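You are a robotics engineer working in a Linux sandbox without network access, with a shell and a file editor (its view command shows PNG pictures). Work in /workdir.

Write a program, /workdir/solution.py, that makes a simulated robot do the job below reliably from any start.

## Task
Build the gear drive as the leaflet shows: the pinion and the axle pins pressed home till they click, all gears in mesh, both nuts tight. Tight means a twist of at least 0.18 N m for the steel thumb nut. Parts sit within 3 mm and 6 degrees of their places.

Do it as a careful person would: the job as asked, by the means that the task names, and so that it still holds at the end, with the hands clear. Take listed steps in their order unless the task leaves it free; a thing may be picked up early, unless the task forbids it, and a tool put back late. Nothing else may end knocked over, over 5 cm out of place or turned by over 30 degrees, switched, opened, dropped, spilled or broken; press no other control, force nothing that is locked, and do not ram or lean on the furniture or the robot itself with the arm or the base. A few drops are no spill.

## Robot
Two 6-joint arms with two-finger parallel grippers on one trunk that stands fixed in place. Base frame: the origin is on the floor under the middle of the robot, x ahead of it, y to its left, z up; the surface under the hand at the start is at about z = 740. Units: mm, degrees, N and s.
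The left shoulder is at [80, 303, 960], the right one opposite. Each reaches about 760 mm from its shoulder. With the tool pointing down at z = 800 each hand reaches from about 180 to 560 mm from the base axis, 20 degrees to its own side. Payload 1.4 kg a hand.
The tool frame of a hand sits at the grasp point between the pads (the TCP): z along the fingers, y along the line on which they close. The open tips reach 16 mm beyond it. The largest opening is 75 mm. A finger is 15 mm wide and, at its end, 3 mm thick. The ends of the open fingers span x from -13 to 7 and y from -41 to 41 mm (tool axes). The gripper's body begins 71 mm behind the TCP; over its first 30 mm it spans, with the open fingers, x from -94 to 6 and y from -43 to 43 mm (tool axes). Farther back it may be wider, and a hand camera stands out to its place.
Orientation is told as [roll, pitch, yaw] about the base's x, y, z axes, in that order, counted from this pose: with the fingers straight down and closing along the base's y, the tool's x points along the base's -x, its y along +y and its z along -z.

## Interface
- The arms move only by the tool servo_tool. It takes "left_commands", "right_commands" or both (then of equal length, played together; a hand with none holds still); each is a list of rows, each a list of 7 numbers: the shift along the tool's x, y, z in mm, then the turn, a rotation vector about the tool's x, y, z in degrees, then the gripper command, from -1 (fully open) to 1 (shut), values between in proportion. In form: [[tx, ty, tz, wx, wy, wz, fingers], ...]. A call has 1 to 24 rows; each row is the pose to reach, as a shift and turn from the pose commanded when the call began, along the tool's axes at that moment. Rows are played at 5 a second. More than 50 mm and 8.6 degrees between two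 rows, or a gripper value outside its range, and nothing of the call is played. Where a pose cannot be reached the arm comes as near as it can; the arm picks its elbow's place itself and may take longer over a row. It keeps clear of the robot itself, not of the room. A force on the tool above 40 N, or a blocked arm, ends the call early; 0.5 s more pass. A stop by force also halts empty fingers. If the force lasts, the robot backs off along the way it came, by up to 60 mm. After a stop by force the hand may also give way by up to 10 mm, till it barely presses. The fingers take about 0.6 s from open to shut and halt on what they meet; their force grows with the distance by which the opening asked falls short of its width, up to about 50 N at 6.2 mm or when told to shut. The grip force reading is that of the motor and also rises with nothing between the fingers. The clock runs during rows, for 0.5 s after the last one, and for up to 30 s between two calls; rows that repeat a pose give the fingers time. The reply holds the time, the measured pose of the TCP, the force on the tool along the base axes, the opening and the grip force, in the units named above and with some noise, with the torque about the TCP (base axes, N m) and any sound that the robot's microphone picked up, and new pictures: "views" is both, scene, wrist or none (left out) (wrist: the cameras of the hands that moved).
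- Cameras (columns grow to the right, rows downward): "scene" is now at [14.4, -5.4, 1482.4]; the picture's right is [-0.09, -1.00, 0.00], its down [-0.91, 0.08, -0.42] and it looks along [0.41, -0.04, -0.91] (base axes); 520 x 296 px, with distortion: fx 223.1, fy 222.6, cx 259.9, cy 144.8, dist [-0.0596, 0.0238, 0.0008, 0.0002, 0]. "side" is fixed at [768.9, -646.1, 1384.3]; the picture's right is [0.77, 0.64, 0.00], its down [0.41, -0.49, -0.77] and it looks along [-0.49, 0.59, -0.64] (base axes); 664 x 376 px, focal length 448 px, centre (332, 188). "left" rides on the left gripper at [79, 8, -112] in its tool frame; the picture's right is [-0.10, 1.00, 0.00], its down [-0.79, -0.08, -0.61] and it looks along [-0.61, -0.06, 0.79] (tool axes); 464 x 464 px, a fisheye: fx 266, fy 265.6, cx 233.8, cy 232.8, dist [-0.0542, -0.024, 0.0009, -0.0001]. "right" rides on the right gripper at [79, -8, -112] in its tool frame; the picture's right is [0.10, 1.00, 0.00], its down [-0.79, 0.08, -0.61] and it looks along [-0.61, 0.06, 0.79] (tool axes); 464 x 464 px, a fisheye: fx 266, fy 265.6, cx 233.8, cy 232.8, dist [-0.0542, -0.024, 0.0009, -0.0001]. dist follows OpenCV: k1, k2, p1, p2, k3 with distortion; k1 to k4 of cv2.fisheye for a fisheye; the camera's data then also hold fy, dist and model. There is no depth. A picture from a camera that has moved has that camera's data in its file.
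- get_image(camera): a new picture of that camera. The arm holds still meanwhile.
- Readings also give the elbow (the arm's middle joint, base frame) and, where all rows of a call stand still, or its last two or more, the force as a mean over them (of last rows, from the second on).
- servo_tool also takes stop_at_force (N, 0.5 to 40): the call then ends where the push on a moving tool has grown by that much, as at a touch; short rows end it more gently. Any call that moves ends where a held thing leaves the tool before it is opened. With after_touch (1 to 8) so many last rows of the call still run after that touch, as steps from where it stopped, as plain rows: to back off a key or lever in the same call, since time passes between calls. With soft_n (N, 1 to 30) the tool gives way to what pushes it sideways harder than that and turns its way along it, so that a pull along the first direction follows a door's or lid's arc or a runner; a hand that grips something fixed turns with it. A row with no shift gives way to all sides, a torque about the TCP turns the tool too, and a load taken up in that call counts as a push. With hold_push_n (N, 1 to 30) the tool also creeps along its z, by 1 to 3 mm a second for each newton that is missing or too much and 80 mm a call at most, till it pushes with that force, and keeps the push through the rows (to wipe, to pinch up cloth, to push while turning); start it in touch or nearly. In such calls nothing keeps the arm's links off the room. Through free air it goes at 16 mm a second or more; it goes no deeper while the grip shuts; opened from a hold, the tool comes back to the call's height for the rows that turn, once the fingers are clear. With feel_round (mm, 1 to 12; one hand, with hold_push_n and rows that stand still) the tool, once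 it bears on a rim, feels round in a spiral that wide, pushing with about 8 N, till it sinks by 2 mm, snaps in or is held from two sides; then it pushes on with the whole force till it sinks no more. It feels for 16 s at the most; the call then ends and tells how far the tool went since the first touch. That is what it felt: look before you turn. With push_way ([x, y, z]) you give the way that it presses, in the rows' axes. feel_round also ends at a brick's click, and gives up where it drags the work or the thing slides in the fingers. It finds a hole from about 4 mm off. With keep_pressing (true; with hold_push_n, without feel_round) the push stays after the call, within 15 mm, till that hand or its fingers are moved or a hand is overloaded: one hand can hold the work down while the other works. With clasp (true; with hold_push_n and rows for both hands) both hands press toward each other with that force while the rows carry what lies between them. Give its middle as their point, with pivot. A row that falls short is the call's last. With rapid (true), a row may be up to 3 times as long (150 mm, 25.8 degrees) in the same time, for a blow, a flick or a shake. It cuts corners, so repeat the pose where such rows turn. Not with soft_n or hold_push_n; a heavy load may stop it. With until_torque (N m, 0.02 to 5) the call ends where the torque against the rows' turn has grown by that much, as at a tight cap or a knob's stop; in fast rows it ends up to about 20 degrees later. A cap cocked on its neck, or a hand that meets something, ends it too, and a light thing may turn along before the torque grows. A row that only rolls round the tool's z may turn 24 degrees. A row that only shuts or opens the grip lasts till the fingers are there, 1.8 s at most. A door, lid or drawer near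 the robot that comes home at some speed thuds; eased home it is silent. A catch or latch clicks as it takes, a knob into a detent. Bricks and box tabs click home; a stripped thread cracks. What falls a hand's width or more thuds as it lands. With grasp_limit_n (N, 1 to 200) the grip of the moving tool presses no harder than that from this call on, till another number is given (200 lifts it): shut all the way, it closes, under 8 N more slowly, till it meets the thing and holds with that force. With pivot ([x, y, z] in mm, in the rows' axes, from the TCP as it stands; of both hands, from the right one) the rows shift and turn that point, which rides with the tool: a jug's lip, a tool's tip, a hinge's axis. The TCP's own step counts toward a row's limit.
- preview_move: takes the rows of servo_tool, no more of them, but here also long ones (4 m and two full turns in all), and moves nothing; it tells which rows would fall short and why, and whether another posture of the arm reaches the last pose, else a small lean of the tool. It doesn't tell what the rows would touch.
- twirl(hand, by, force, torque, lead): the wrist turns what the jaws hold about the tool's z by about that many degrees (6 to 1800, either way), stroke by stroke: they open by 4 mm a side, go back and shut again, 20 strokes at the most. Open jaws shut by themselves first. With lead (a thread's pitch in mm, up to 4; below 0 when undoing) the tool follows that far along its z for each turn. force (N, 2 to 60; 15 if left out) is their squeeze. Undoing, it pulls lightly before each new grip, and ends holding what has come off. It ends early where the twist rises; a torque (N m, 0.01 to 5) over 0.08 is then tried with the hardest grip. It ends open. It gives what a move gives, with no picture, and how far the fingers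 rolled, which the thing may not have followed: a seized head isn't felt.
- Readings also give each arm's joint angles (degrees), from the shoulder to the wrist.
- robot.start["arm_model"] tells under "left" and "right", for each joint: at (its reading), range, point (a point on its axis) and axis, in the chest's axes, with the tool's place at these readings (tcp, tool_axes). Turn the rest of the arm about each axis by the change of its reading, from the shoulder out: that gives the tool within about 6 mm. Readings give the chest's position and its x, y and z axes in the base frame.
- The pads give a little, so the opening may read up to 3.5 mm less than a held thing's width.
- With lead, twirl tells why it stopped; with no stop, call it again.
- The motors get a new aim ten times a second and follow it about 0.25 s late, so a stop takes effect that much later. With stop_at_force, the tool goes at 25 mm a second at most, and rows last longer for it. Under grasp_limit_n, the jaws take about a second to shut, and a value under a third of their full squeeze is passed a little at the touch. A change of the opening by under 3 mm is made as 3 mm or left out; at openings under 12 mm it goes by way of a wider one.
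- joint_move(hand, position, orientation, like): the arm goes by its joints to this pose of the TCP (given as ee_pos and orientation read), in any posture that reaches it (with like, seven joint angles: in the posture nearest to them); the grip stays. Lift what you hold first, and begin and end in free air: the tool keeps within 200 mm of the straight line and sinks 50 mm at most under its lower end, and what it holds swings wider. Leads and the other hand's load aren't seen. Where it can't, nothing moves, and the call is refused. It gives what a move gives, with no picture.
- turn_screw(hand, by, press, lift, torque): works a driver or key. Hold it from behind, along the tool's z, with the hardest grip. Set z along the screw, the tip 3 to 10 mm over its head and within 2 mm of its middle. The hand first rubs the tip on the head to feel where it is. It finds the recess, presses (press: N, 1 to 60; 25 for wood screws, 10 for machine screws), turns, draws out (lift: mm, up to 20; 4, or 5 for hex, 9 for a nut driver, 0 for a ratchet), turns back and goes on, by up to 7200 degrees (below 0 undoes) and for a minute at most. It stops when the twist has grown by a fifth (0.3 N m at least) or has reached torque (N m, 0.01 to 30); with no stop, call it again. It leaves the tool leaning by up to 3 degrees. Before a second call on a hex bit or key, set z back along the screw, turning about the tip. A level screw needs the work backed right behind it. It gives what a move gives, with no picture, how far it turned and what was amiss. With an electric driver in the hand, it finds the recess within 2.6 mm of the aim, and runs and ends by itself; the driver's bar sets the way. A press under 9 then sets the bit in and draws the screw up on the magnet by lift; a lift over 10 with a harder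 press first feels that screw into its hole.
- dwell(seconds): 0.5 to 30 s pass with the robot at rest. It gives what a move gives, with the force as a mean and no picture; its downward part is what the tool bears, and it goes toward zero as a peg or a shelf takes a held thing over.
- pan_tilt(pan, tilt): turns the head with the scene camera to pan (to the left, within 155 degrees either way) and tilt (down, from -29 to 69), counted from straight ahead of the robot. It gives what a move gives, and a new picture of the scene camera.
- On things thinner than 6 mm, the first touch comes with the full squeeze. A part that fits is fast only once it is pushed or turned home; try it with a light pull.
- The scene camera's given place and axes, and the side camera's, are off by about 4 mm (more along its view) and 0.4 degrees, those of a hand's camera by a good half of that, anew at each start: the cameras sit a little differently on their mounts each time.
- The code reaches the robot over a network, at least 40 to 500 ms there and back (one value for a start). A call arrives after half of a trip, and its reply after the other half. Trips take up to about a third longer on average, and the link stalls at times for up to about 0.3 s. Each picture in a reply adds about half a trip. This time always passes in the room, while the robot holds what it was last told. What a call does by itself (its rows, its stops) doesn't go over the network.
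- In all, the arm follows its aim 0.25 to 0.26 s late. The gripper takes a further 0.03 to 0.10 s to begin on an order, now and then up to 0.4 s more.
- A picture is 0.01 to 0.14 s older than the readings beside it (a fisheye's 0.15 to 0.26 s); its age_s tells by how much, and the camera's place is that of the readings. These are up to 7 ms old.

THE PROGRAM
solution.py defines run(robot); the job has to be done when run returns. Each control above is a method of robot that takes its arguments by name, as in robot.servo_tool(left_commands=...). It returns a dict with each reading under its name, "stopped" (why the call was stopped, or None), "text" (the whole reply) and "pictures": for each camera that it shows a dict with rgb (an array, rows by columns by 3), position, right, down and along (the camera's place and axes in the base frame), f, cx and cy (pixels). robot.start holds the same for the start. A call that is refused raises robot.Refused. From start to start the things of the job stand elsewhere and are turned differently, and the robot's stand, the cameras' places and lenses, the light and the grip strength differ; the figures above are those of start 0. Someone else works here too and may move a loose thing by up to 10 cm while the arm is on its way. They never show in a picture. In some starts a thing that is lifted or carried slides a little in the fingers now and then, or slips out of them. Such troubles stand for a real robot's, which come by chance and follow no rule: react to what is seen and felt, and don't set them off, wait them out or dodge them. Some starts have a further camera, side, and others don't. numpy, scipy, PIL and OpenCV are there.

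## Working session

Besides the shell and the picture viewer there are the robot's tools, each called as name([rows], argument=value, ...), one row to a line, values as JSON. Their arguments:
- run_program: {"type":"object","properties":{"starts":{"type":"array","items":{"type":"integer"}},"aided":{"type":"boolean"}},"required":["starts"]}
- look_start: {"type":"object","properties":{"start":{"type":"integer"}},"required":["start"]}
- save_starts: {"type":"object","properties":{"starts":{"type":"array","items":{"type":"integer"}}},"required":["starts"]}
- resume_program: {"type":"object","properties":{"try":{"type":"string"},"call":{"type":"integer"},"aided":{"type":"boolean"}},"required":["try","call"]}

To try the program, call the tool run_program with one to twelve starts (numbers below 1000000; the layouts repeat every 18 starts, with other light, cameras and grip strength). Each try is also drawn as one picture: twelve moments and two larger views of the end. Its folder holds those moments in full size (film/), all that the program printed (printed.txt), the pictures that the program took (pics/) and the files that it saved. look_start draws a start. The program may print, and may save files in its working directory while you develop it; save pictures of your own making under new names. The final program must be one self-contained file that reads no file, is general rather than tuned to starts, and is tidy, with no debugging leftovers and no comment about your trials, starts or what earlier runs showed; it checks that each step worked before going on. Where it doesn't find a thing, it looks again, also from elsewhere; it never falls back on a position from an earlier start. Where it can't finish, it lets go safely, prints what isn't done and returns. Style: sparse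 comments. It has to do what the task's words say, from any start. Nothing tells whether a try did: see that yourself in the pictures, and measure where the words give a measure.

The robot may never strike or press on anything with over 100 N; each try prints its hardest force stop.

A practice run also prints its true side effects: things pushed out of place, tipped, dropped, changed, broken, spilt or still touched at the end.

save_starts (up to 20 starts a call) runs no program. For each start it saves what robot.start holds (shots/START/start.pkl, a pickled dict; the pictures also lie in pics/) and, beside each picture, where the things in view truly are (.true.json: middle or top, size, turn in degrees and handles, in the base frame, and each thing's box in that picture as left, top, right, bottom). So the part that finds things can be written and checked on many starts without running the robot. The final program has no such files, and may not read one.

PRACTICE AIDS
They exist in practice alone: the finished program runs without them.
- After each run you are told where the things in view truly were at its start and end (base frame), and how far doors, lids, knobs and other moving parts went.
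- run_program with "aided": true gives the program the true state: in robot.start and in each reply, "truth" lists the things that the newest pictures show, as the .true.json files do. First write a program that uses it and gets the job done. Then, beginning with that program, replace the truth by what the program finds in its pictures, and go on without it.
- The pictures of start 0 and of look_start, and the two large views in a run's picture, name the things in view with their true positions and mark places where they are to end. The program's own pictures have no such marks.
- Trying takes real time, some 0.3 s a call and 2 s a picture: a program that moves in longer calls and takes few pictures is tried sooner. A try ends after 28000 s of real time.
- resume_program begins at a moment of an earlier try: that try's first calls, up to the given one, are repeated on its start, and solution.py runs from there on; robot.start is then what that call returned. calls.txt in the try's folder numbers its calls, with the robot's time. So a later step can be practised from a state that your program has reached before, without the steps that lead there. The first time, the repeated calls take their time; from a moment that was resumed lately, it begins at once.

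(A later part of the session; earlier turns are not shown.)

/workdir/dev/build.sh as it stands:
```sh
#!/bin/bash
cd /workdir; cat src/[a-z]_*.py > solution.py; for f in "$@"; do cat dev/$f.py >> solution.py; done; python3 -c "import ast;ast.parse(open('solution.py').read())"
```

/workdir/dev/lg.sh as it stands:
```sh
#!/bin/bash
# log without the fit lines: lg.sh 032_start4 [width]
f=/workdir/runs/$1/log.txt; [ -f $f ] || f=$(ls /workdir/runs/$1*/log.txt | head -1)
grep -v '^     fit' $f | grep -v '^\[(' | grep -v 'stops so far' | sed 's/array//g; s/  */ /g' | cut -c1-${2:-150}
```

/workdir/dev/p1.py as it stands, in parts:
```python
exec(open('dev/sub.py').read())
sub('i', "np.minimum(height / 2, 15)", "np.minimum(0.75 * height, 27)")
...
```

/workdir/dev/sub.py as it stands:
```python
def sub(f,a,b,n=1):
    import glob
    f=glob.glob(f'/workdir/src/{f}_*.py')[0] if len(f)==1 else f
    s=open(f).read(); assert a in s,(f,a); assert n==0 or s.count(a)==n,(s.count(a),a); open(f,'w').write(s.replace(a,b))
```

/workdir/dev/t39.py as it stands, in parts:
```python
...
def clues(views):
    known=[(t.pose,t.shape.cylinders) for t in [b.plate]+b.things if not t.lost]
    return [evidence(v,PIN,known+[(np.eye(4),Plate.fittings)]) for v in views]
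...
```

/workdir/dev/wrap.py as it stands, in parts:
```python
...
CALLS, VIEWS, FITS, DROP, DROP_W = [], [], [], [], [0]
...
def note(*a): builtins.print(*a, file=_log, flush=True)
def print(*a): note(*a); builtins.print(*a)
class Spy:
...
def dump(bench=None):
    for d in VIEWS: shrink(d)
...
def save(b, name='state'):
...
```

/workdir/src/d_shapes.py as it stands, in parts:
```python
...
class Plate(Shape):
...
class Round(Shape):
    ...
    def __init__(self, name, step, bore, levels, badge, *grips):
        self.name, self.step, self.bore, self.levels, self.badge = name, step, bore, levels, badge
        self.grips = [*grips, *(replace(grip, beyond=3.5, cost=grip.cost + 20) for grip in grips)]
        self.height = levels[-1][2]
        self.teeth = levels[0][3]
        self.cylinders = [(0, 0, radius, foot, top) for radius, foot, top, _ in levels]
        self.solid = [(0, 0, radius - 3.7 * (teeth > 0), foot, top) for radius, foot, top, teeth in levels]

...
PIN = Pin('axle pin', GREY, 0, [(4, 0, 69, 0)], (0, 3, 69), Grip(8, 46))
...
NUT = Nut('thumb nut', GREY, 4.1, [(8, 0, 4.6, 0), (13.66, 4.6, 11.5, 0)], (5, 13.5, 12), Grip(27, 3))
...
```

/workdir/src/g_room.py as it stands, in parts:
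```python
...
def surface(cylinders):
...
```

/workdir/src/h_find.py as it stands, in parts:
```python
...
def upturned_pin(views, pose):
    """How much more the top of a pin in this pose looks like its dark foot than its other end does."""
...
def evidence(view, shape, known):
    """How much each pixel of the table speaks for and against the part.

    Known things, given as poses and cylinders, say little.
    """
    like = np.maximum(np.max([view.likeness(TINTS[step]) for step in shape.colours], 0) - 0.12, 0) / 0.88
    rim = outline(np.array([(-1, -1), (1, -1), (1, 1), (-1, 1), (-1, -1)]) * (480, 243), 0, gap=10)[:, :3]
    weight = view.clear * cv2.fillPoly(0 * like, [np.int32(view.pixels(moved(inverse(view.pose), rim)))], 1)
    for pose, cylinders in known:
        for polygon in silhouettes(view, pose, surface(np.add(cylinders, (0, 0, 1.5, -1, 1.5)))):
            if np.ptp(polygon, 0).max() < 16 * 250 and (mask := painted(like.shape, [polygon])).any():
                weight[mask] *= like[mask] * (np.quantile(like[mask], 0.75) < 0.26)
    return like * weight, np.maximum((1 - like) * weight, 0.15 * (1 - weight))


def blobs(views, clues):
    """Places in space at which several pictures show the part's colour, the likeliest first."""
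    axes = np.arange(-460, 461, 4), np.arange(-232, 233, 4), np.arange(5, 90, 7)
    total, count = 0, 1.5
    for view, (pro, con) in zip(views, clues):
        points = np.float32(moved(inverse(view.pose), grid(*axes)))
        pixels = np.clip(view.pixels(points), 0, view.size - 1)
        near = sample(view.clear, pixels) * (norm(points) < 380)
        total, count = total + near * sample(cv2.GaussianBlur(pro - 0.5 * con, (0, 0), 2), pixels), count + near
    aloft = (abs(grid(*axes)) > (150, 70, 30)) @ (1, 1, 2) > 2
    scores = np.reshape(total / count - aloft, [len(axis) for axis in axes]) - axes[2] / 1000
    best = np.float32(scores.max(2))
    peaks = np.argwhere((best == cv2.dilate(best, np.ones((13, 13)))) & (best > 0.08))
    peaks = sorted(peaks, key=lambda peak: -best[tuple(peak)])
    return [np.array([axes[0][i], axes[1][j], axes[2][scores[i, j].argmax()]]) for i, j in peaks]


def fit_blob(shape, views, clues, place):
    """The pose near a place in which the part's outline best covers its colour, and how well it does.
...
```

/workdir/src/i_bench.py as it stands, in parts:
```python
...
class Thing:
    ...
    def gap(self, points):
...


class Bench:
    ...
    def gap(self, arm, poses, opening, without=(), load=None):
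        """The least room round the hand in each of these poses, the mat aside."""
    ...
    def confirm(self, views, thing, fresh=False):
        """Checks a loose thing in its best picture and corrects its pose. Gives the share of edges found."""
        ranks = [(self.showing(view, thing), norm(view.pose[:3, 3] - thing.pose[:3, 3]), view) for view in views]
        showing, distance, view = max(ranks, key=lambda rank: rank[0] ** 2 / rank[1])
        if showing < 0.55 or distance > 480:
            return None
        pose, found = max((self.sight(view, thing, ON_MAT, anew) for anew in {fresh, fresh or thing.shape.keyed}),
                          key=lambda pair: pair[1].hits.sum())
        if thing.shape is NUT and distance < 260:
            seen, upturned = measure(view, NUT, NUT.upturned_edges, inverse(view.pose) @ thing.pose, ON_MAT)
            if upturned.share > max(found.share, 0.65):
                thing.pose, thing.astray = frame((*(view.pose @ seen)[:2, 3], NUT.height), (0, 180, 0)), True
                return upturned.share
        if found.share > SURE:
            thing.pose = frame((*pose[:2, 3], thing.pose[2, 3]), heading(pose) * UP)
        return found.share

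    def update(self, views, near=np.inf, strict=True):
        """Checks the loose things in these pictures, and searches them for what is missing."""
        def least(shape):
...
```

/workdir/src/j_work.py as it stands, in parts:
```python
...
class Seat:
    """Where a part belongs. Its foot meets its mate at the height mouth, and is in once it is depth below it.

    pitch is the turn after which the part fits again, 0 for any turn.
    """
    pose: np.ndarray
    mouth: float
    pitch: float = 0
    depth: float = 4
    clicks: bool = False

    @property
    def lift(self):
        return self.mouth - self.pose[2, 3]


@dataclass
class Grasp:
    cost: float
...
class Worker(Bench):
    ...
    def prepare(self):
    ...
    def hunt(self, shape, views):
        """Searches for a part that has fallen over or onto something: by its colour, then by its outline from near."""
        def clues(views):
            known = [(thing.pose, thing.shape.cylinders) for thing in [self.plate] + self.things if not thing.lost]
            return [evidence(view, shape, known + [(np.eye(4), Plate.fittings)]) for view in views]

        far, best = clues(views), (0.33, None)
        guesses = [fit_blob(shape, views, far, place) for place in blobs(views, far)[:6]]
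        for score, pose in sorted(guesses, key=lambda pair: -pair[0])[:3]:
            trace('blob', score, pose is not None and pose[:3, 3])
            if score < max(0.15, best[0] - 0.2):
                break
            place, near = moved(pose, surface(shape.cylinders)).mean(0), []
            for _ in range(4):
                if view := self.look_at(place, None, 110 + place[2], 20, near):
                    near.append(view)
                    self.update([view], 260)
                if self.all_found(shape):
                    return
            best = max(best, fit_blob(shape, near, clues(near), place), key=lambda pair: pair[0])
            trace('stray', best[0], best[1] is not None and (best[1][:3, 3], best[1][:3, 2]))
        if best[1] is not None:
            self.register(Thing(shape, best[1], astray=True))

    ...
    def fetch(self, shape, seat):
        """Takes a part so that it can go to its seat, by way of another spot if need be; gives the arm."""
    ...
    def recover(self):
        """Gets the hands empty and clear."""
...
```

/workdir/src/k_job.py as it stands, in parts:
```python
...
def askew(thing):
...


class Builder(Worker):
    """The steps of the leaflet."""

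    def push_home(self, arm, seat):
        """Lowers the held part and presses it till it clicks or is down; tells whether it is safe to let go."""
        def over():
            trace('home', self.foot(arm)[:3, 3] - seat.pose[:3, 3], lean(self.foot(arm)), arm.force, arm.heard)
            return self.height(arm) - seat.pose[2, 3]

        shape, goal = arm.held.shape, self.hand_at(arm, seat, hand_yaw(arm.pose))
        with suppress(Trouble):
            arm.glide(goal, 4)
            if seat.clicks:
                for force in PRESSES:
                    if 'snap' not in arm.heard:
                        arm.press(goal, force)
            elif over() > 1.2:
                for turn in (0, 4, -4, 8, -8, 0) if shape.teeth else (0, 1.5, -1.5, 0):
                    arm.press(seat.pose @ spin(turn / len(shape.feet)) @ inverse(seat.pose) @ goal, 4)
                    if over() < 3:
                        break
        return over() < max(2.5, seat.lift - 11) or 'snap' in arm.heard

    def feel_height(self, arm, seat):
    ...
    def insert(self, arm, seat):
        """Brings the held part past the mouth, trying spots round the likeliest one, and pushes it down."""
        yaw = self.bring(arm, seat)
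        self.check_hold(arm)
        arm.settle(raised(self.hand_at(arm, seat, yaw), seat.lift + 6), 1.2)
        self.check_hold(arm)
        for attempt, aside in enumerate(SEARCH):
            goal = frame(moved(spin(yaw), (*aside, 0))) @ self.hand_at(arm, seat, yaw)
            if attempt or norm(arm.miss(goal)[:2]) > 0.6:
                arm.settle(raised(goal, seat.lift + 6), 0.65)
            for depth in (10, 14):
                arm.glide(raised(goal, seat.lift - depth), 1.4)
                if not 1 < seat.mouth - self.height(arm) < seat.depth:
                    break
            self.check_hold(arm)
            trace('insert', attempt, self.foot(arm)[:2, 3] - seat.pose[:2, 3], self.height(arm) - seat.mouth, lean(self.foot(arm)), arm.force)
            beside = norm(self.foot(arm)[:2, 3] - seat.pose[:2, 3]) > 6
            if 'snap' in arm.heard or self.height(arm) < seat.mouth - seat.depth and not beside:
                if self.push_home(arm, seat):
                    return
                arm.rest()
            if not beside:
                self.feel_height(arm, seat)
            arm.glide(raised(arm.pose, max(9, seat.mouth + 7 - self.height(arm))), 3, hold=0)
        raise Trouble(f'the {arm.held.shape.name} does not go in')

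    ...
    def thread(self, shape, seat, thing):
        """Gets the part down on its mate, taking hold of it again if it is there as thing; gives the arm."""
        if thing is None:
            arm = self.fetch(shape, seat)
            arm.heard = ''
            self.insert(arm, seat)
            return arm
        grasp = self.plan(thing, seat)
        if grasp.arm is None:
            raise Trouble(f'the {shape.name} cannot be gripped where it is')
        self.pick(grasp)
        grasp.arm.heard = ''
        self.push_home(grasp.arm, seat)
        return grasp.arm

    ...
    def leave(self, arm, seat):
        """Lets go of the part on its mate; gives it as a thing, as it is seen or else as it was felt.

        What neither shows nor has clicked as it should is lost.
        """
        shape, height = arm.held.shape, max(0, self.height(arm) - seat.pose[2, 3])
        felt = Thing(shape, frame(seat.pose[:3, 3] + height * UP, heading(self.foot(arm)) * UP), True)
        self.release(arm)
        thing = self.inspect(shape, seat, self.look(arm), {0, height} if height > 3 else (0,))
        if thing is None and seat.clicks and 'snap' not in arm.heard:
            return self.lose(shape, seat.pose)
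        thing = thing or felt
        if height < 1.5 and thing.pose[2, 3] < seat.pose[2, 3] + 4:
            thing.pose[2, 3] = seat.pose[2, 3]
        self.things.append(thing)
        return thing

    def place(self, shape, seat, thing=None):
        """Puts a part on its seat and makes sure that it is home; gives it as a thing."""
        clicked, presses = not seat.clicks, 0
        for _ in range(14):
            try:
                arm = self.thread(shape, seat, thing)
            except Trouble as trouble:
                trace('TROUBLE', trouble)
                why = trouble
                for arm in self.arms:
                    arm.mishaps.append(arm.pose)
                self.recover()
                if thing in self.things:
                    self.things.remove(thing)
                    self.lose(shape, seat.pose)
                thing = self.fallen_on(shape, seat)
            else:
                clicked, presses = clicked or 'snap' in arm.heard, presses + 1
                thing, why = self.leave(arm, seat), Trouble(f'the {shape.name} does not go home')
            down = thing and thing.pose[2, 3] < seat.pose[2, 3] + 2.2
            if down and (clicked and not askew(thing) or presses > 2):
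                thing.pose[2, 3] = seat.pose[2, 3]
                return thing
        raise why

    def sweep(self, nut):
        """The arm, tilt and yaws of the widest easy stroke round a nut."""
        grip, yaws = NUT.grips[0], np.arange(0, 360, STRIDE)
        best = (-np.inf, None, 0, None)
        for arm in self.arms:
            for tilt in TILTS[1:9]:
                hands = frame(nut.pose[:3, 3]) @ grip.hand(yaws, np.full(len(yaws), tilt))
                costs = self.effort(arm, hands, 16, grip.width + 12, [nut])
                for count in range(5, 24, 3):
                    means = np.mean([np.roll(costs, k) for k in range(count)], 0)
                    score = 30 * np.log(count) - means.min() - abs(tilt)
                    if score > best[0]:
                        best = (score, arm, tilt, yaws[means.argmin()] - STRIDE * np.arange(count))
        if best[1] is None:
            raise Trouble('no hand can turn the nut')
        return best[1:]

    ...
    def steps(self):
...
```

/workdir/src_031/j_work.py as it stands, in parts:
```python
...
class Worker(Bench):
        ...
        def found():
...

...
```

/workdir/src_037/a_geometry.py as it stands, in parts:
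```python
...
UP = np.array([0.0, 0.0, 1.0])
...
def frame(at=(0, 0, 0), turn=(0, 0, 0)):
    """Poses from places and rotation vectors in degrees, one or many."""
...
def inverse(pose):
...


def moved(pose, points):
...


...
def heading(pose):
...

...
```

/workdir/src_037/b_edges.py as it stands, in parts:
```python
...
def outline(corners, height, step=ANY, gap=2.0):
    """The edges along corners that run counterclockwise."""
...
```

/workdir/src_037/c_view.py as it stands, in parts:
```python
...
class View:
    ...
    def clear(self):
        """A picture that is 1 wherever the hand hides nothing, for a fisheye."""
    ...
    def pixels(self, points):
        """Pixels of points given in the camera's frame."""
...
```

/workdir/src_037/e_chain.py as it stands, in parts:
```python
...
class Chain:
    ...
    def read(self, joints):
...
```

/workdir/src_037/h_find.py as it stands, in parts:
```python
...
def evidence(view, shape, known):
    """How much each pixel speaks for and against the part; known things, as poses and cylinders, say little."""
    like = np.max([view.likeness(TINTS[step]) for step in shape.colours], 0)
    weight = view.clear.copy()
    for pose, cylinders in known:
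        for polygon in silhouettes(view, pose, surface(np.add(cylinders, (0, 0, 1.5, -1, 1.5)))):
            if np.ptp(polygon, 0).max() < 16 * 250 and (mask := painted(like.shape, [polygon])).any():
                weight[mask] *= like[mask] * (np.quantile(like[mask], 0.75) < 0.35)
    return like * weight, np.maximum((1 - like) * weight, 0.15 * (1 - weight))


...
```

```bash
cd /workdir && cat > /tmp/e4.py <<'EOF'
exec(open('dev/sub.py').read())
sub('h', '''    """How much each pixel of the table speaks for and against the part.

    Known things, given as poses and cylinders, say little.
    """
''', '''    """How much each pixel speaks for and against the part; known things, as poses and cylinders, say little."""
''')
sub('h', '''    rim = outline(np.array([(-1, -1), (1, -1), (1, 1), (-1, 1), (-1, -1)]) * (480, 243), 0, gap=10)[:, :3]
    weight = view.clear * cv2.fillPoly(0 * like, [np.int32(view.pixels(moved(inverse(view.pose), rim)))], 1)
''', '''    weight = view.clear.copy()
''')
sub('h', '''    total, count = 0, 1.5
    for view, (pro, con) in zip(views, clues):
''', '''    rim = outline(np.array([(-1, -1), (1, -1), (1, 1), (-1, 1), (-1, -1)]) * (480, 238), 0, gap=10)[:, :3]
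    total, count = 0, 1.5
    for view, (pro, con) in zip(views, clues):
        pro = pro * cv2.fillPoly(0 * pro, [np.int32(view.pixels(moved(inverse(view.pose), rim)))], 1)
''')
sub('h', '''    """Places in space at which several pictures show the part's colour, the likeliest first."""''', '''    """Places over the table at which several pictures show the part's colour, the likeliest first."""''')
sub('j', '''        far, best = clues(views), (0.33, None)
        guesses = [fit_blob(shape, views, far, place) for place in blobs(views, far)[:6]]
''', '''        def guess(views, clues, place):
            score, pose = fit_blob(shape, views, clues, place)
            if score and shape is PIN and upturned_pin(views, pose) > 0:
                pose = pose @ PIN.flip
            inside = score and shape is PIN and min(thing.gap(middle(pose)) for thing in known) < 0
            return (0 if inside else score), pose

        def middle(pose):
            return moved(pose, surface(shape.cylinders)).mean(0)

        known = [thing for thing in [self.plate] + self.things if not thing.lost]
        far, best = clues(views), (0.3 if shape is PIN else 0.36, None)
        guesses = [guess(views, far, place) for place in blobs(views, far)[:6]]
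''')
sub('j', '''            known = [(thing.pose, thing.shape.cylinders) for thing in [self.plate] + self.things if not thing.lost]
            return [evidence(view, shape, known + [(np.eye(4), Plate.fittings)]) for view in views]
''', '''            solids = [(thing.pose, thing.shape.cylinders) for thing in known] + [(np.eye(4), Plate.fittings)]
            return [evidence(view, shape, solids) for view in views]
''')
sub('j', "place, near = moved(pose, surface(shape.cylinders)).mean(0), []", "place, near = middle(pose), []")
sub('j', "best = max(best, fit_blob(shape, near, clues(near), place), key=lambda pair: pair[0])", "best = max(best, guess(near, clues(near), place), key=lambda pair: pair[0])")
sub('d', '''        self.height = levels[-1][2]
''', '''        self.height = levels[-1][2]
        self.flip = frame(self.height * UP, (0, 180, 0))
''')
sub('i', '''thing.pose, thing.astray = frame((*(view.pose @ seen)[:2, 3], NUT.height), (0, 180, 0)), True''', '''thing.pose, thing.astray = frame((*(view.pose @ seen)[:2, 3], 0)) @ NUT.flip, True''')
sub('i', '''            thing.pose = frame((*pose[:2, 3], thing.pose[2, 3]), heading(pose) * UP)
        return found.share
''', '''            thing.pose = frame((*pose[:2, 3], thing.pose[2, 3]), heading(pose) * UP)
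            if thing.shape is PIN and upturned_pin([view], thing.pose) > 0.2:
                thing.pose, thing.astray = thing.pose @ PIN.flip, True
        return found.share
''')
EOF
python3 /tmp/e4.py; python3 dev/t39.py | tail -12; grep -n "astray" src/*.py
```

```text
333 4 0.38 (array([275.23,  60.1 ,   3.89]), array([-0.36, -0.9 ,  0.23]))
434 4 0.41 (array([277.29,  59.57,   3.9 ]), array([-0.41, -0.89,  0.23]))
463 4 0.39 (array([276.71,  61.31,   3.9 ]), array([-0.39, -0.89,  0.22]))
492 4 0.38 (array([275.31,  54.68,  10.27]), array([-0.43, -0.9 ,  0.09]))
539 4 0.4 (array([276.27,  60.01,   3.9 ]), array([-0.39, -0.89,  0.22]))
580 4 0.54 (array([276.96,  60.85,   3.88]), array([-0.4 , -0.89,  0.24]))
338 4 0.15 (array([-327.65,  195.16,    4.  ]), array([ 1.  , -0.09,  0.01]))
345 4 0.18 (array([-167.69,  115.85,    0.26]), array([ 0.01, -0.06,  1.  ]))
382 4 0.21 (array([-343.18,  188.87,    3.99]), array([1.  , 0.03, 0.08]))
391 4 0.13 (array([-324.71,  190.55,    3.99]), array([-1.  ,  0.06,  0.06]))
396 4 0.14 (array([220.94, 243.12,   3.99]), array([-0.99,  0.08,  0.08]))
505 4 0.41 (array([-112.45,    0.94,   24.27]), array([-0.02, -0.01,  1.  ]))
src/i_bench.py:12:    """A thing is fixed if it is not to be fetched, lost if it is not at its pose, astray if it has fallen over."""
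src/i_bench.py:17:    astray: bool = False
src/i_bench.py:146:                thing.pose, thing.astray = frame((*(view.pose @ seen)[:2, 3], 0)) @ NUT.flip, True
src/i_bench.py:151:                thing.pose, thing.astray = thing.pose @ PIN.flip, True
src/i_bench.py:161:            if distance < near and not (thing.fixed or thing.astray):
src/j_work.py:40:        start = thing.pose if thing.shape.keyed or thing.astray else frame(thing.pose[:3, 3])
src/j_work.py:139:            self.register(Thing(shape, best[1], astray=True))
src/j_work.py:164:            if not nut.astray and (view := self.look_at(nut.pose[:2, 3], None, 80, tilt=30)):
src/j_work.py:242:        """The best grasp round the widest part of a thing that is astray or hemmed in, to right it the most."""
src/j_work.py:310:        if not -4.5 - 3 * thing.astray < arm.opening - grip.width < 1.5 + 3 * thing.astray:
src/j_work.py:318:        if found.share > 0.35 and not thing.astray:
src/j_work.py:427:            if strays := [thing for thing in things if thing.astray]:
src/j_work.py:435:                    things[0].astray = True
```

```bash
cd /workdir && cat > /tmp/e5.py <<'EOF'
exec(open('dev/sub.py').read())
sub('k', '''    def push_home(self, arm, seat):
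''', '''    @property
    def clicked(self):
        """Whether there has been a click since the last part was fetched."""
        return any('snap' in arm.heard for arm in self.arms)

    def push_home(self, arm, seat):
''')
sub('k', "if 'snap' not in arm.heard:\n                        arm.press", "if not self.clicked:\n                        arm.press")
sub('k', "or 'snap' in arm.heard\n", "or self.clicked\n")
sub('k', "if 'snap' in arm.heard or self.height", "if self.clicked or self.height")
sub('k', "seat.clicks and 'snap' not in arm.heard:", "seat.clicks and not self.clicked:")
sub('k', '''            arm = self.fetch(shape, seat)
            arm.heard = ''
''', '''            for arm in self.arms:
                arm.heard = ''
            arm = self.fetch(shape, seat)
''')
sub('k', '''        grasp.arm.heard = ''
''', '')
s=open('src/k_job.py').read(); a=s.index('    def place('); b=s.index('    def sweep(')
print(s[a:b])
EOF
python3 /tmp/e5.py; grep -h "heard" runs/03[57]_*/log.txt | sed 's/.*heard: //' | sort | uniq -c
```

```text
    def place(self, shape, seat, thing=None):
        """Puts a part on its seat and makes sure that it is home; gives it as a thing."""
        clicked, presses = not seat.clicks, 0
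        for _ in range(14):
            try:
                arm = self.thread(shape, seat, thing)
            except Trouble as trouble:
                trace('TROUBLE', trouble)
                why = trouble
                for arm in self.arms:
                    arm.mishaps.append(arm.pose)
                self.recover()
                if thing in self.things:
                    self.things.remove(thing)
                    self.lose(shape, seat.pose)
                thing = self.fallen_on(shape, seat)
            else:
                clicked, presses = clicked or 'snap' in arm.heard, presses + 1
                thing, why = self.leave(arm, seat), Trouble(f'the {shape.name} does not go home')
            down = thing and thing.pose[2, 3] < seat.pose[2, 3] + 2.2
            if down and (clicked and not askew(thing) or presses > 2):
                thing.pose[2, 3] = seat.pose[2, 3]
                return thing
        raise why


     54 snap
      2 thud
```

```bash
cd /workdir && cat > /tmp/e6.py <<'EOF'
exec(open('dev/sub.py').read())
sub('k', '''        clicked, presses = not seat.clicks, 0
''', '''        presses = 0
''')
sub('k', '''                clicked, presses = clicked or 'snap' in arm.heard, presses + 1
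''', '''                presses += 1
''')
sub('k', '''            down = thing and thing.pose[2, 3] < seat.pose[2, 3] + 2.2
            if down and (clicked and not askew(thing) or presses > 2):
''', '''            down = thing and thing.pose[2, 3] < seat.pose[2, 3] + 2.2 and (presses > 2 or not askew(thing))
            if thing and (self.clicked if seat.clicks else down):
''')
EOF
python3 /tmp/e6.py; cat > dev/x15.py <<'EOF'


def run(robot):
    robot = Spy(robot); b = Builder(robot); name = 'prepare'; rng = np.random.default_rng(int(abs(robot.start['left_ee_pos'][0]) * 10))
    bring = b.bring; todo = set()
    def dropping(arm, seat):
        if arm.held.shape.name in todo:
            todo.discard(arm.held.shape.name); DROP.append(rng.uniform(0.15, 0.7)); DROP_W[0] = arm.held.grip.width
        try: return bring(arm, seat)
        finally: DROP.clear()
    b.bring = dropping
    try:
        b.prepare(); note([(t.shape.name, t.pose[:2, 3].round().tolist()) for t in b.things]); which = rng.integers(2, 5)
        for k, (name, step) in enumerate(b.steps()[:5]):
            note('STEP', name, robot.t, robot.n); save(b, f'state{k}')
            if k == which: todo.add(PIN.name)
            step()
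        b.recover()
    except Trouble as e: print(name, e); note(traceback.format_exc())
    finally: dump(b)
EOF
dev/build.sh wrap x15; cat dev/x6.py | head -5
```

```text
def run(robot):
    robot = Spy(robot); b = Builder(robot); name = 'prepare'
    try:
        b.prepare(); note([(t.shape.name, t.pose[:2, 3].round().tolist()) for t in b.things])
        for k, (name, step) in enumerate(b.steps()):
```

run_program(starts=[39,35,26,1,6,11])

```text
start 39: the program ran to its end; ended at 963 s after 364 calls; force stops 0; side effects: none; picture: runs/039_start39/film.png
truly, at the start (base frame, mm): red gear motor middle [619.0, -431.0, 767.0], turned -56.0 degrees; yellow spacer middle [356.0, 250.0, 755.0], turned -34.0 degrees; yellow gear middle [355.0, 321.0, 765.0], turned -132.0 degrees; orange spacer middle [524.0, 133.0, 759.0], turned 123.0 degrees; orange gear middle [499.0, 310.0, 761.0], turned -148.0 degrees; blue spacer middle [539.0, -52.0, 763.0], turned 151.0 degrees; blue gear middle [607.0, -2.0, 757.0], turned 88.0 degrees; black sleeve middle [582.0, -64.0, 779.0], turned -27.0 degrees; black sleeve middle [280.0, 38.0, 779.0], turned -122.0 degrees; bridge bar middle [320.0, -60.0, 764.0], turned -90.0 degrees; white pinion middle [621.0, -204.0, 758.0], turned 145.0 degrees; axle pin middle [440.0, -260.0, 783.0], turned -90.0 degrees; axle pin middle [440.0, -310.0, 783.0], turned -90.0 degrees; axle pin middle [440.0, -360.0, 783.0], turned -90.0 degrees; steel thumb nut middle [528.0, -218.0, 755.0], turned -66.0 degrees; steel thumb nut middle [486.0, -355.0, 755.0], turned 25.0 degrees
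truly, at the end (base frame, mm): red gear motor middle [440.0, -122.0, 779.0], turned -91.0 degrees; yellow spacer middle [356.0, 250.0, 755.0], turned -34.0 degrees; yellow gear middle [355.0, 321.0, 765.0], turned -132.0 degrees; orange spacer middle [524.0, 133.0, 759.0], turned 123.0 degrees; orange gear middle [499.0, 310.0, 761.0], turned -148.0 degrees; blue spacer middle [539.0, -52.0, 763.0], turned 151.0 degrees; blue gear middle [607.0, -2.0, 757.0], turned 88.0 degrees; black sleeve middle [582.0, -64.0, 779.0], turned -27.0 degrees; black sleeve middle [280.0, 38.0, 779.0], turned -122.0 degrees; bridge bar middle [320.0, -60.0, 764.0], turned -90.0 degrees; white pinion middle [441.0, -96.0, 796.0], turned 141.0 degrees; axle pin middle [440.0, 14.0, 795.0], turned 104.0 degrees; axle pin middle [440.0, -23.0, 795.0], turned -45.0 degrees; axle pin middle [440.0, -60.0, 795.0], turned 60.0 degrees; steel thumb nut middle [528.0, -218.0, 755.0], turned -66.0 degrees; steel thumb nut middle [486.0, -355.0, 755.0], turned 25.0 degrees

start 35: the program ran to its end; ended at 3368 s after 1164 calls; force stops 0; side effects: none; picture: runs/039_start35/film.png
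truly, at the start (base frame, mm): red gear motor middle [461.0, -461.0, 767.0], turned -66.0 degrees; yellow spacer middle [234.0, 211.0, 755.0], turned -7.0 degrees; yellow gear middle [312.0, 321.0, 765.0], turned -78.0 degrees; orange spacer middle [550.0, 142.0, 759.0], turned -159.0 degrees; orange gear middle [397.0, 164.0, 761.0], turned 89.0 degrees; blue spacer middle [397.0, 272.0, 763.0], turned 62.0 degrees; blue gear middle [550.0, 264.0, 757.0], turned -154.0 degrees; black sleeve middle [502.0, 106.0, 779.0], turned -123.0 degrees; black sleeve middle [505.0, 159.0, 779.0], turned 34.0 degrees; bridge bar middle [270.0, -60.0, 764.0], turned -90.0 degrees; white pinion middle [581.0, -352.0, 758.0], turned 118.0 degrees; axle pin middle [390.0, -260.0, 783.0], turned -90.0 degrees; axle pin middle [390.0, -310.0, 783.0], turned -90.0 degrees; axle pin middle [390.0, -360.0, 783.0], turned -90.0 degrees; steel thumb nut middle [462.0, -224.0, 755.0], turned 12.0 degrees; steel thumb nut middle [564.0, -278.0, 755.0], turned -73.0 degrees
truly, at the end (base frame, mm): red gear motor middle [390.0, -121.0, 779.0], turned -90.0 degrees; yellow spacer middle [234.0, 211.0, 755.0], turned -7.0 degrees; yellow gear middle [312.0, 321.0, 765.0], turned -78.0 degrees; orange spacer middle [550.0, 142.0, 759.0], turned -159.0 degrees; orange gear middle [397.0, 164.0, 761.0], turned 89.0 degrees; blue spacer middle [397.0, 272.0, 763.0], turned 62.0 degrees; blue gear middle [550.0, 264.0, 757.0], turned -154.0 degrees; black sleeve middle [502.0, 106.0, 779.0], turned -123.0 degrees; black sleeve middle [505.0, 159.0, 779.0], turned 34.0 degrees; bridge bar middle [270.0, -60.0, 764.0], turned -90.0 degrees; white pinion middle [391.0, -96.0, 796.0], turned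 -122.0 degrees; axle pin middle [390.0, -260.0, 783.0], turned -100.0 degrees; axle pin middle [390.0, -23.0, 795.0], turned -90.0 degrees; axle pin middle [390.0, -59.0, 795.0], turned 35.0 degrees; steel thumb nut middle [462.0, -224.0, 755.0], turned 12.0 degrees; steel thumb nut middle [564.0, -278.0, 755.0], turned -73.0 degrees
axle pin 3 the axle pin is not where it was

start 26: the program ran to its end; ended at 881 s after 344 calls; force stops 0; side effects: none; picture: runs/039_start26/film.png
truly, at the start (base frame, mm): red gear motor middle [606.0, -114.0, 767.0], turned -56.0 degrees; yellow spacer middle [585.0, 249.0, 755.0], turned -116.0 degrees; yellow gear middle [658.0, 170.0, 765.0], turned -100.0 degrees; orange spacer middle [327.0, 319.0, 759.0], turned 62.0 degrees; orange gear middle [418.0, 366.0, 761.0], turned 48.0 degrees; blue spacer middle [674.0, 293.0, 763.0], turned 167.0 degrees; blue gear middle [617.0, 434.0, 757.0], turned -86.0 degrees; black sleeve middle [338.0, 198.0, 779.0], turned 0.0 degrees; black sleeve middle [414.0, 211.0, 779.0], turned 23.0 degrees; bridge bar middle [370.0, 90.0, 764.0], turned -90.0 degrees; white pinion middle [597.0, -192.0, 758.0], turned 152.0 degrees; axle pin middle [490.0, -110.0, 783.0], turned -90.0 degrees; axle pin middle [490.0, -160.0, 783.0], turned -90.0 degrees; axle pin middle [490.0, -210.0, 783.0], turned -90.0 degrees; steel thumb nut middle [469.0, -286.0, 755.0], turned 84.0 degrees; steel thumb nut middle [396.0, -242.0, 755.0], turned 97.0 degrees
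truly, at the end (base frame, mm): red gear motor middle [490.0, 29.0, 779.0], turned -89.0 degrees; yellow spacer middle [585.0, 249.0, 755.0], turned -116.0 degrees; yellow gear middle [658.0, 170.0, 765.0], turned -100.0 degrees; orange spacer middle [327.0, 319.0, 759.0], turned 62.0 degrees; orange gear middle [418.0, 366.0, 761.0], turned 48.0 degrees; blue spacer middle [674.0, 293.0, 763.0], turned 167.0 degrees; blue gear middle [617.0, 434.0, 757.0], turned -86.0 degrees; black sleeve middle [338.0, 198.0, 779.0], turned 0.0 degrees; black sleeve middle [414.0, 211.0, 779.0], turned 23.0 degrees; bridge bar middle [370.0, 90.0, 764.0], turned -90.0 degrees; white pinion middle [490.0, 54.0, 796.0], turned -154.0 degrees; axle pin middle [491.0, 90.0, 795.0], turned -20.0 degrees; axle pin middle [491.0, 164.0, 795.0], turned 11.0 degrees; axle pin middle [491.0, 127.0, 795.0], turned -84.0 degrees; steel thumb nut middle [469.0, -286.0, 755.0], turned 84.0 degrees; steel thumb nut middle [396.0, -242.0, 755.0], turned 97.0 degrees

start 1: the program ran to its end; ended at 5340 s after 1803 calls; force stops 0; side effects: none; picture: runs/039_start1/film.png
truly, at the start (base frame, mm): red gear motor middle [647.0, -79.0, 767.0], turned -163.0 degrees; yellow spacer middle [566.0, 335.0, 755.0], turned 145.0 degrees; yellow gear middle [525.0, 278.0, 765.0], turned -90.0 degrees; orange spacer middle [328.0, 133.0, 759.0], turned 78.0 degrees; orange gear middle [374.0, 362.0, 761.0], turned 59.0 degrees; blue spacer middle [399.0, 263.0, 763.0], turned 95.0 degrees; blue gear middle [618.0, 284.0, 757.0], turned -5.0 degrees; black sleeve middle [598.0, 73.0, 779.0], turned 131.0 degrees; black sleeve middle [467.0, 276.0, 779.0], turned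 -106.0 degrees; bridge bar middle [370.0, -10.0, 764.0], turned -90.0 degrees; white pinion middle [489.0, -354.0, 758.0], turned -33.0 degrees; axle pin middle [490.0, -210.0, 783.0], turned -90.0 degrees; axle pin middle [490.0, -260.0, 783.0], turned -90.0 degrees; axle pin middle [490.0, -310.0, 783.0], turned -90.0 degrees; steel thumb nut middle [645.0, -226.0, 755.0], turned 63.0 degrees; steel thumb nut middle [420.0, -339.0, 755.0], turned -21.0 degrees
truly, at the end (base frame, mm): red gear motor middle [490.0, -71.0, 779.0], turned -89.0 degrees; yellow spacer middle [566.0, 335.0, 755.0], turned 145.0 degrees; yellow gear middle [525.0, 278.0, 765.0], turned -90.0 degrees; orange spacer middle [328.0, 133.0, 759.0], turned 78.0 degrees; orange gear middle [374.0, 362.0, 761.0], turned 59.0 degrees; blue spacer middle [399.0, 263.0, 763.0], turned 95.0 degrees; blue gear middle [618.0, 284.0, 757.0], turned -5.0 degrees; black sleeve middle [598.0, 73.0, 779.0], turned 131.0 degrees; black sleeve middle [467.0, 276.0, 779.0], turned -106.0 degrees; bridge bar middle [370.0, -10.0, 764.0], turned -90.0 degrees; white pinion middle [489.0, -46.0, 796.0], turned -49.0 degrees; axle pin middle [490.0, 27.0, 795.0], turned -55.0 degrees; axle pin middle [490.0, -9.0, 795.0], turned 136.0 degrees; axle pin middle [290.0, -30.0, 753.0], turned 120.0 degrees; steel thumb nut middle [645.0, -226.0, 755.0], turned 63.0 degrees; steel thumb nut middle [420.0, -339.0, 755.0], turned -21.0 degrees
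axle pin 3 no axle pin is to be seen

start 6: the program ran to its end; ended at 6508 s after 2321 calls; force stops 0; side effects: rd axle2 on the floor; picture: runs/039_start6/film.png
truly, at the start (base frame, mm): red gear motor middle [504.0, -21.0, 767.0], turned 110.0 degrees; yellow spacer middle [505.0, 340.0, 755.0], turned -31.0 degrees; yellow gear middle [409.0, 347.0, 765.0], turned -84.0 degrees; orange spacer middle [324.0, 35.0, 759.0], turned -71.0 degrees; orange gear middle [304.0, 355.0, 761.0], turned -118.0 degrees; blue spacer middle [521.0, 111.0, 763.0], turned -137.0 degrees; blue gear middle [542.0, 248.0, 757.0], turned -77.0 degrees; black sleeve middle [224.0, 178.0, 779.0], turned -17.0 degrees; black sleeve middle [303.0, 198.0, 779.0], turned 95.0 degrees; bridge bar middle [270.0, -10.0, 764.0], turned -90.0 degrees; white pinion middle [465.0, -119.0, 758.0], turned -32.0 degrees; axle pin middle [390.0, -210.0, 783.0], turned -90.0 degrees; axle pin middle [390.0, -260.0, 783.0], turned -90.0 degrees; axle pin middle [390.0, -310.0, 783.0], turned -90.0 degrees; steel thumb nut middle [326.0, -188.0, 755.0], turned 78.0 degrees; steel thumb nut middle [266.0, -376.0, 755.0], turned 106.0 degrees
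truly, at the end (base frame, mm): red gear motor middle [390.0, -71.0, 779.0], turned -91.0 degrees; yellow spacer middle [505.0, 340.0, 755.0], turned -31.0 degrees; yellow gear middle [409.0, 347.0, 765.0], turned -84.0 degrees; orange spacer middle [324.0, 35.0, 759.0], turned -71.0 degrees; orange gear middle [304.0, 355.0, 761.0], turned -118.0 degrees; blue spacer middle [521.0, 111.0, 763.0], turned -137.0 degrees; blue gear middle [542.0, 248.0, 757.0], turned -77.0 degrees; black sleeve middle [224.0, 178.0, 779.0], turned -17.0 degrees; black sleeve middle [303.0, 198.0, 779.0], turned 95.0 degrees; bridge bar middle [270.0, -10.0, 764.0], turned -90.0 degrees; white pinion middle [390.0, -46.0, 796.0], turned -3.0 degrees; axle pin middle [390.0, 27.0, 795.0], turned 5.0 degrees; axle pin middle [390.0, -9.0, 795.0], turned -100.0 degrees; axle pin middle [241.0, 95.0, 4.0], turned 28.0 degrees; steel thumb nut middle [326.0, -188.0, 755.0], turned 78.0 degrees; steel thumb nut middle [266.0, -376.0, 755.0], turned 106.0 degrees
axle pin 3 no axle pin is to be seen

start 11: the program did not end by itself; ended at 2422 s after 942 calls; force stops 0; side effects: none; picture: runs/039_start11/film.png
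truly, at the start (base frame, mm): red gear motor middle [466.0, -348.0, 767.0], turned 2.0 degrees; yellow spacer middle [405.0, 176.0, 755.0], turned -24.0 degrees; yellow gear middle [389.0, 340.0, 765.0], turned 9.0 degrees; orange spacer middle [655.0, 334.0, 759.0], turned -30.0 degrees; orange gear middle [638.0, 171.0, 761.0], turned 112.0 degrees; blue spacer middle [510.0, 412.0, 763.0], turned -116.0 degrees; blue gear middle [532.0, 290.0, 757.0], turned -110.0 degrees; black sleeve middle [613.0, 381.0, 779.0], turned -93.0 degrees; black sleeve middle [468.0, 385.0, 779.0], turned 38.0 degrees; bridge bar middle [370.0, 40.0, 764.0], turned -90.0 degrees; white pinion middle [364.0, -131.0, 758.0], turned 3.0 degrees; axle pin middle [490.0, -160.0, 783.0], turned -90.0 degrees; axle pin middle [490.0, -210.0, 783.0], turned -90.0 degrees; axle pin middle [490.0, -260.0, 783.0], turned -90.0 degrees; steel thumb nut middle [393.0, -330.0, 755.0], turned -114.0 degrees; steel thumb nut middle [628.0, 4.0, 755.0], turned 41.0 degrees
truly, at the end (base frame, mm): red gear motor middle [490.0, -21.0, 779.0], turned -89.0 degrees; yellow spacer middle [405.0, 176.0, 755.0], turned -24.0 degrees; yellow gear middle [389.0, 340.0, 765.0], turned 9.0 degrees; orange spacer middle [655.0, 334.0, 759.0], turned -30.0 degrees; orange gear middle [638.0, 171.0, 761.0], turned 112.0 degrees; blue spacer middle [510.0, 412.0, 763.0], turned -116.0 degrees; blue gear middle [532.0, 290.0, 757.0], turned -110.0 degrees; black sleeve middle [613.0, 381.0, 779.0], turned -93.0 degrees; black sleeve middle [468.0, 385.0, 779.0], turned 38.0 degrees; bridge bar middle [370.0, 40.0, 764.0], turned -90.0 degrees; white pinion middle [489.0, 4.0, 796.0], turned -60.0 degrees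; axle pin middle [490.0, 41.0, 795.0], turned -25.0 degrees; axle pin middle [490.0, -210.0, 783.0], turned -67.0 degrees; axle pin middle [490.0, 77.0, 795.0], turned -49.0 degrees; steel thumb nut middle [393.0, -330.0, 755.0], turned -114.0 degrees; steel thumb nut middle [628.0, 4.0, 755.0], turned 41.0 degrees
```

```bash
cd /workdir; cat runs/039_start11/printed.txt | tail -5; for s in 35 11; do echo == $s; dev/lg.sh 039_start$s 140 | grep -v creep | awk '/STEP axle pin 1/,0' | head -48; done
```

```text
== 35
STEP axle pin 1 367.2 140
 [140] plan True 5.21 right 75 0
 [147] grip 0 [-0.42 -0.91 -1.15] [-0.27 -0.04 0.64]
 [153] TROUBLE the right arm was stopped: practice drop
 [183] blob 0.29 [-334.63 187.15 10.09]
 [194] stray 0.3 False
 [194] blob 0.28 [-336.09 189.44 8.8 ]
 [206] stray 0.3 False
 [206] blob 0 [-113.59 -0.24 90.89]
 [206] plan True 5.21 right 15 0
 [214] grip 0 [-0.07 0.06 -0.59] [-0.04 0.05 1.03]
 [229] insert 0 [-0.14 -0.05] -6.21 0.65 [ 0.56 -0.19 1.74]
 [231] heard: snap
 [231] home [ 0.01 -0.48 0.03] 0.06 [-0.79 0.44 12.14] snap
 [235] inspect [ 0.27 0.37 -0.36] -0.0 0.52
STEP axle pin 2 619.6 235
 [261] blob 0.34 [273.13 238.98 69.12]
 [270] stray 0.3 False
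 [270] blob 0.27 [-336.4 186.56 9.95]
 [282] stray 0.3 False
 [282] blob 0.27 [-338.1 186.16 9.05]
 [293] plan True 4.82 right 150 0
 [301] grip 0 [ 1.06 -0.45 0.23] [ 0.3 -0.02 0.51]
 [312] insert 0 [ 0.55 -0.01] -3.43 0.09 [ 0.6 -0.23 2.54]
 [314] heard: snap
 [314] home [ 0.83 -0.56 0.69] 0.26 [-0.7 0.75 12.8 ] snap
 [318] inspect [ 0.17 0.12 -0.9 ] -0.0 0.62
STEP axle pin 3 860.5 318
 [318] plan True 31.69 left 90 25
 [322] TROUBLE the axle pin is not where it was
 [348] blob 0.22 [266.9 240.02 0.5 ]
 [357] stray 0.3 False
 [357] blob 0.13 [-370.39 192.46 4. ]
 [378] blob 0.21 [269.66 235.35 0.12]
 [387] stray 0.3 False
 [387] blob 0.2 [-341.38 185.08 5.63]
 [398] stray 0.3 False
 [398] blob 0 [-112.02 1.1 23.78]
 [416] blob 0.16 [272.71 249.98 0.15]
 [425] stray 0.3 False
 [425] blob 0 [-113.94 2.69 23.71]
 [425] TROUBLE no axle pin is to be seen
 [451] blob 0.15 [-338.52 187.25 4. ]
 [463] plan True 35.77 left 60 25
 [466] TROUBLE the axle pin is not where it was
 [492] blob 0.22 [267.47 240.21 0.49]
 [501] stray 0.3 False
 [501] blob 0.18 [-379.15 187.09 9.87]
== 11
STEP axle pin 1 374.1 150
 [150] plan True 34.47 right 60 25
 [157] grip 0 [-0.78 0.68 0.48] [-0.09 0.23 0.37]
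 [168] insert 0 [-0.11 0.01] -3.29 0.08 [ 0.53 -0.52 4.12]
 [170] heard: snap
 [170] home [-1.84 0.88 0.65] 0.37 [ 1.22 -0.76 12.32] snap
 [174] inspect [0.26 0.29 0.51] -0.0 0.76
STEP axle pin 2 425.9 174
 [174] plan True 45.47 right 75 25
 [182] grip 0 [ 0.19 -0.02 -0.27] [ 0.03 -0.13 0.75]
 [195] insert 0 [ 0.49 -0.34] -4.24 0.19 [ 0.24 -0.28 7.72]
 [197] heard: snap
 [197] home [-1.37 0.79 4.84] 0.4 [ 0.91 -1.84 14.08] snap
 [201] inspect [0.08 0.13 0.29] -0.0 0.8
STEP axle pin 3 487.3 201
 [201] plan True 66.2 right 60 33
 [208] grip 0 [ 0.08 -1.6 -1.31] [ 0.47 -0.55 0.31]
 [214] TROUBLE the right arm was stopped: practice drop
 [243] blob 0.5 [-114.98 -2.82 94.42]
 [254] stray 0.3 False
 [254] blob 0 [-113.89 0.4 91.42]
 [272] blob 0 [-113.27 3.91 23.41]
 [292] blob 0.25 [-325.08 190.33 4.92]
 [302] stray 0.3 False
 [302] blob 0.09 [ 86.95 -29.07 158.21]
 [302] TROUBLE no axle pin is to be seen
 [330] blob 0.57 [-113.79 2.18 89.98]
 [340] stray 0.3 False
 [340] blob 0 [-113.96 1.7 90.51]
 [359] blob 0.26 [96.47 19.29 9.45]
 [370] stray 0.3 False
 [370] blob 0 [-114.09 0.14 92.97]
 [390] blob 0 [-113.99 0.32 92.32]
 [390] TROUBLE no axle pin is to be seen
 [418] blob 0.52 [-113.16 3.21 89.16]
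 [428] stray 0.3 False
 [428] blob 0.32 [111. 5.12 20.55]
 [439] stray 0.3 False
 [439] blob 0 [-112.04 2.19 24.76]
 [449] plan True 70.55 right 150 33
 [453] TROUBLE the axle pin is not where it was
 [481] blob 0.56 [-113.51 2.59 89.6 ]
 [493] stray 0.3 False
 [493] blob 0 [-114.07 1.29 91.52]
 [502] plan True 71.23 right 105 33
 [506] TROUBLE the axle pin is not where it was
 [534] blob 0.56 [-113.41 2.61 89.47]
 [547] stray 0.3 False
```

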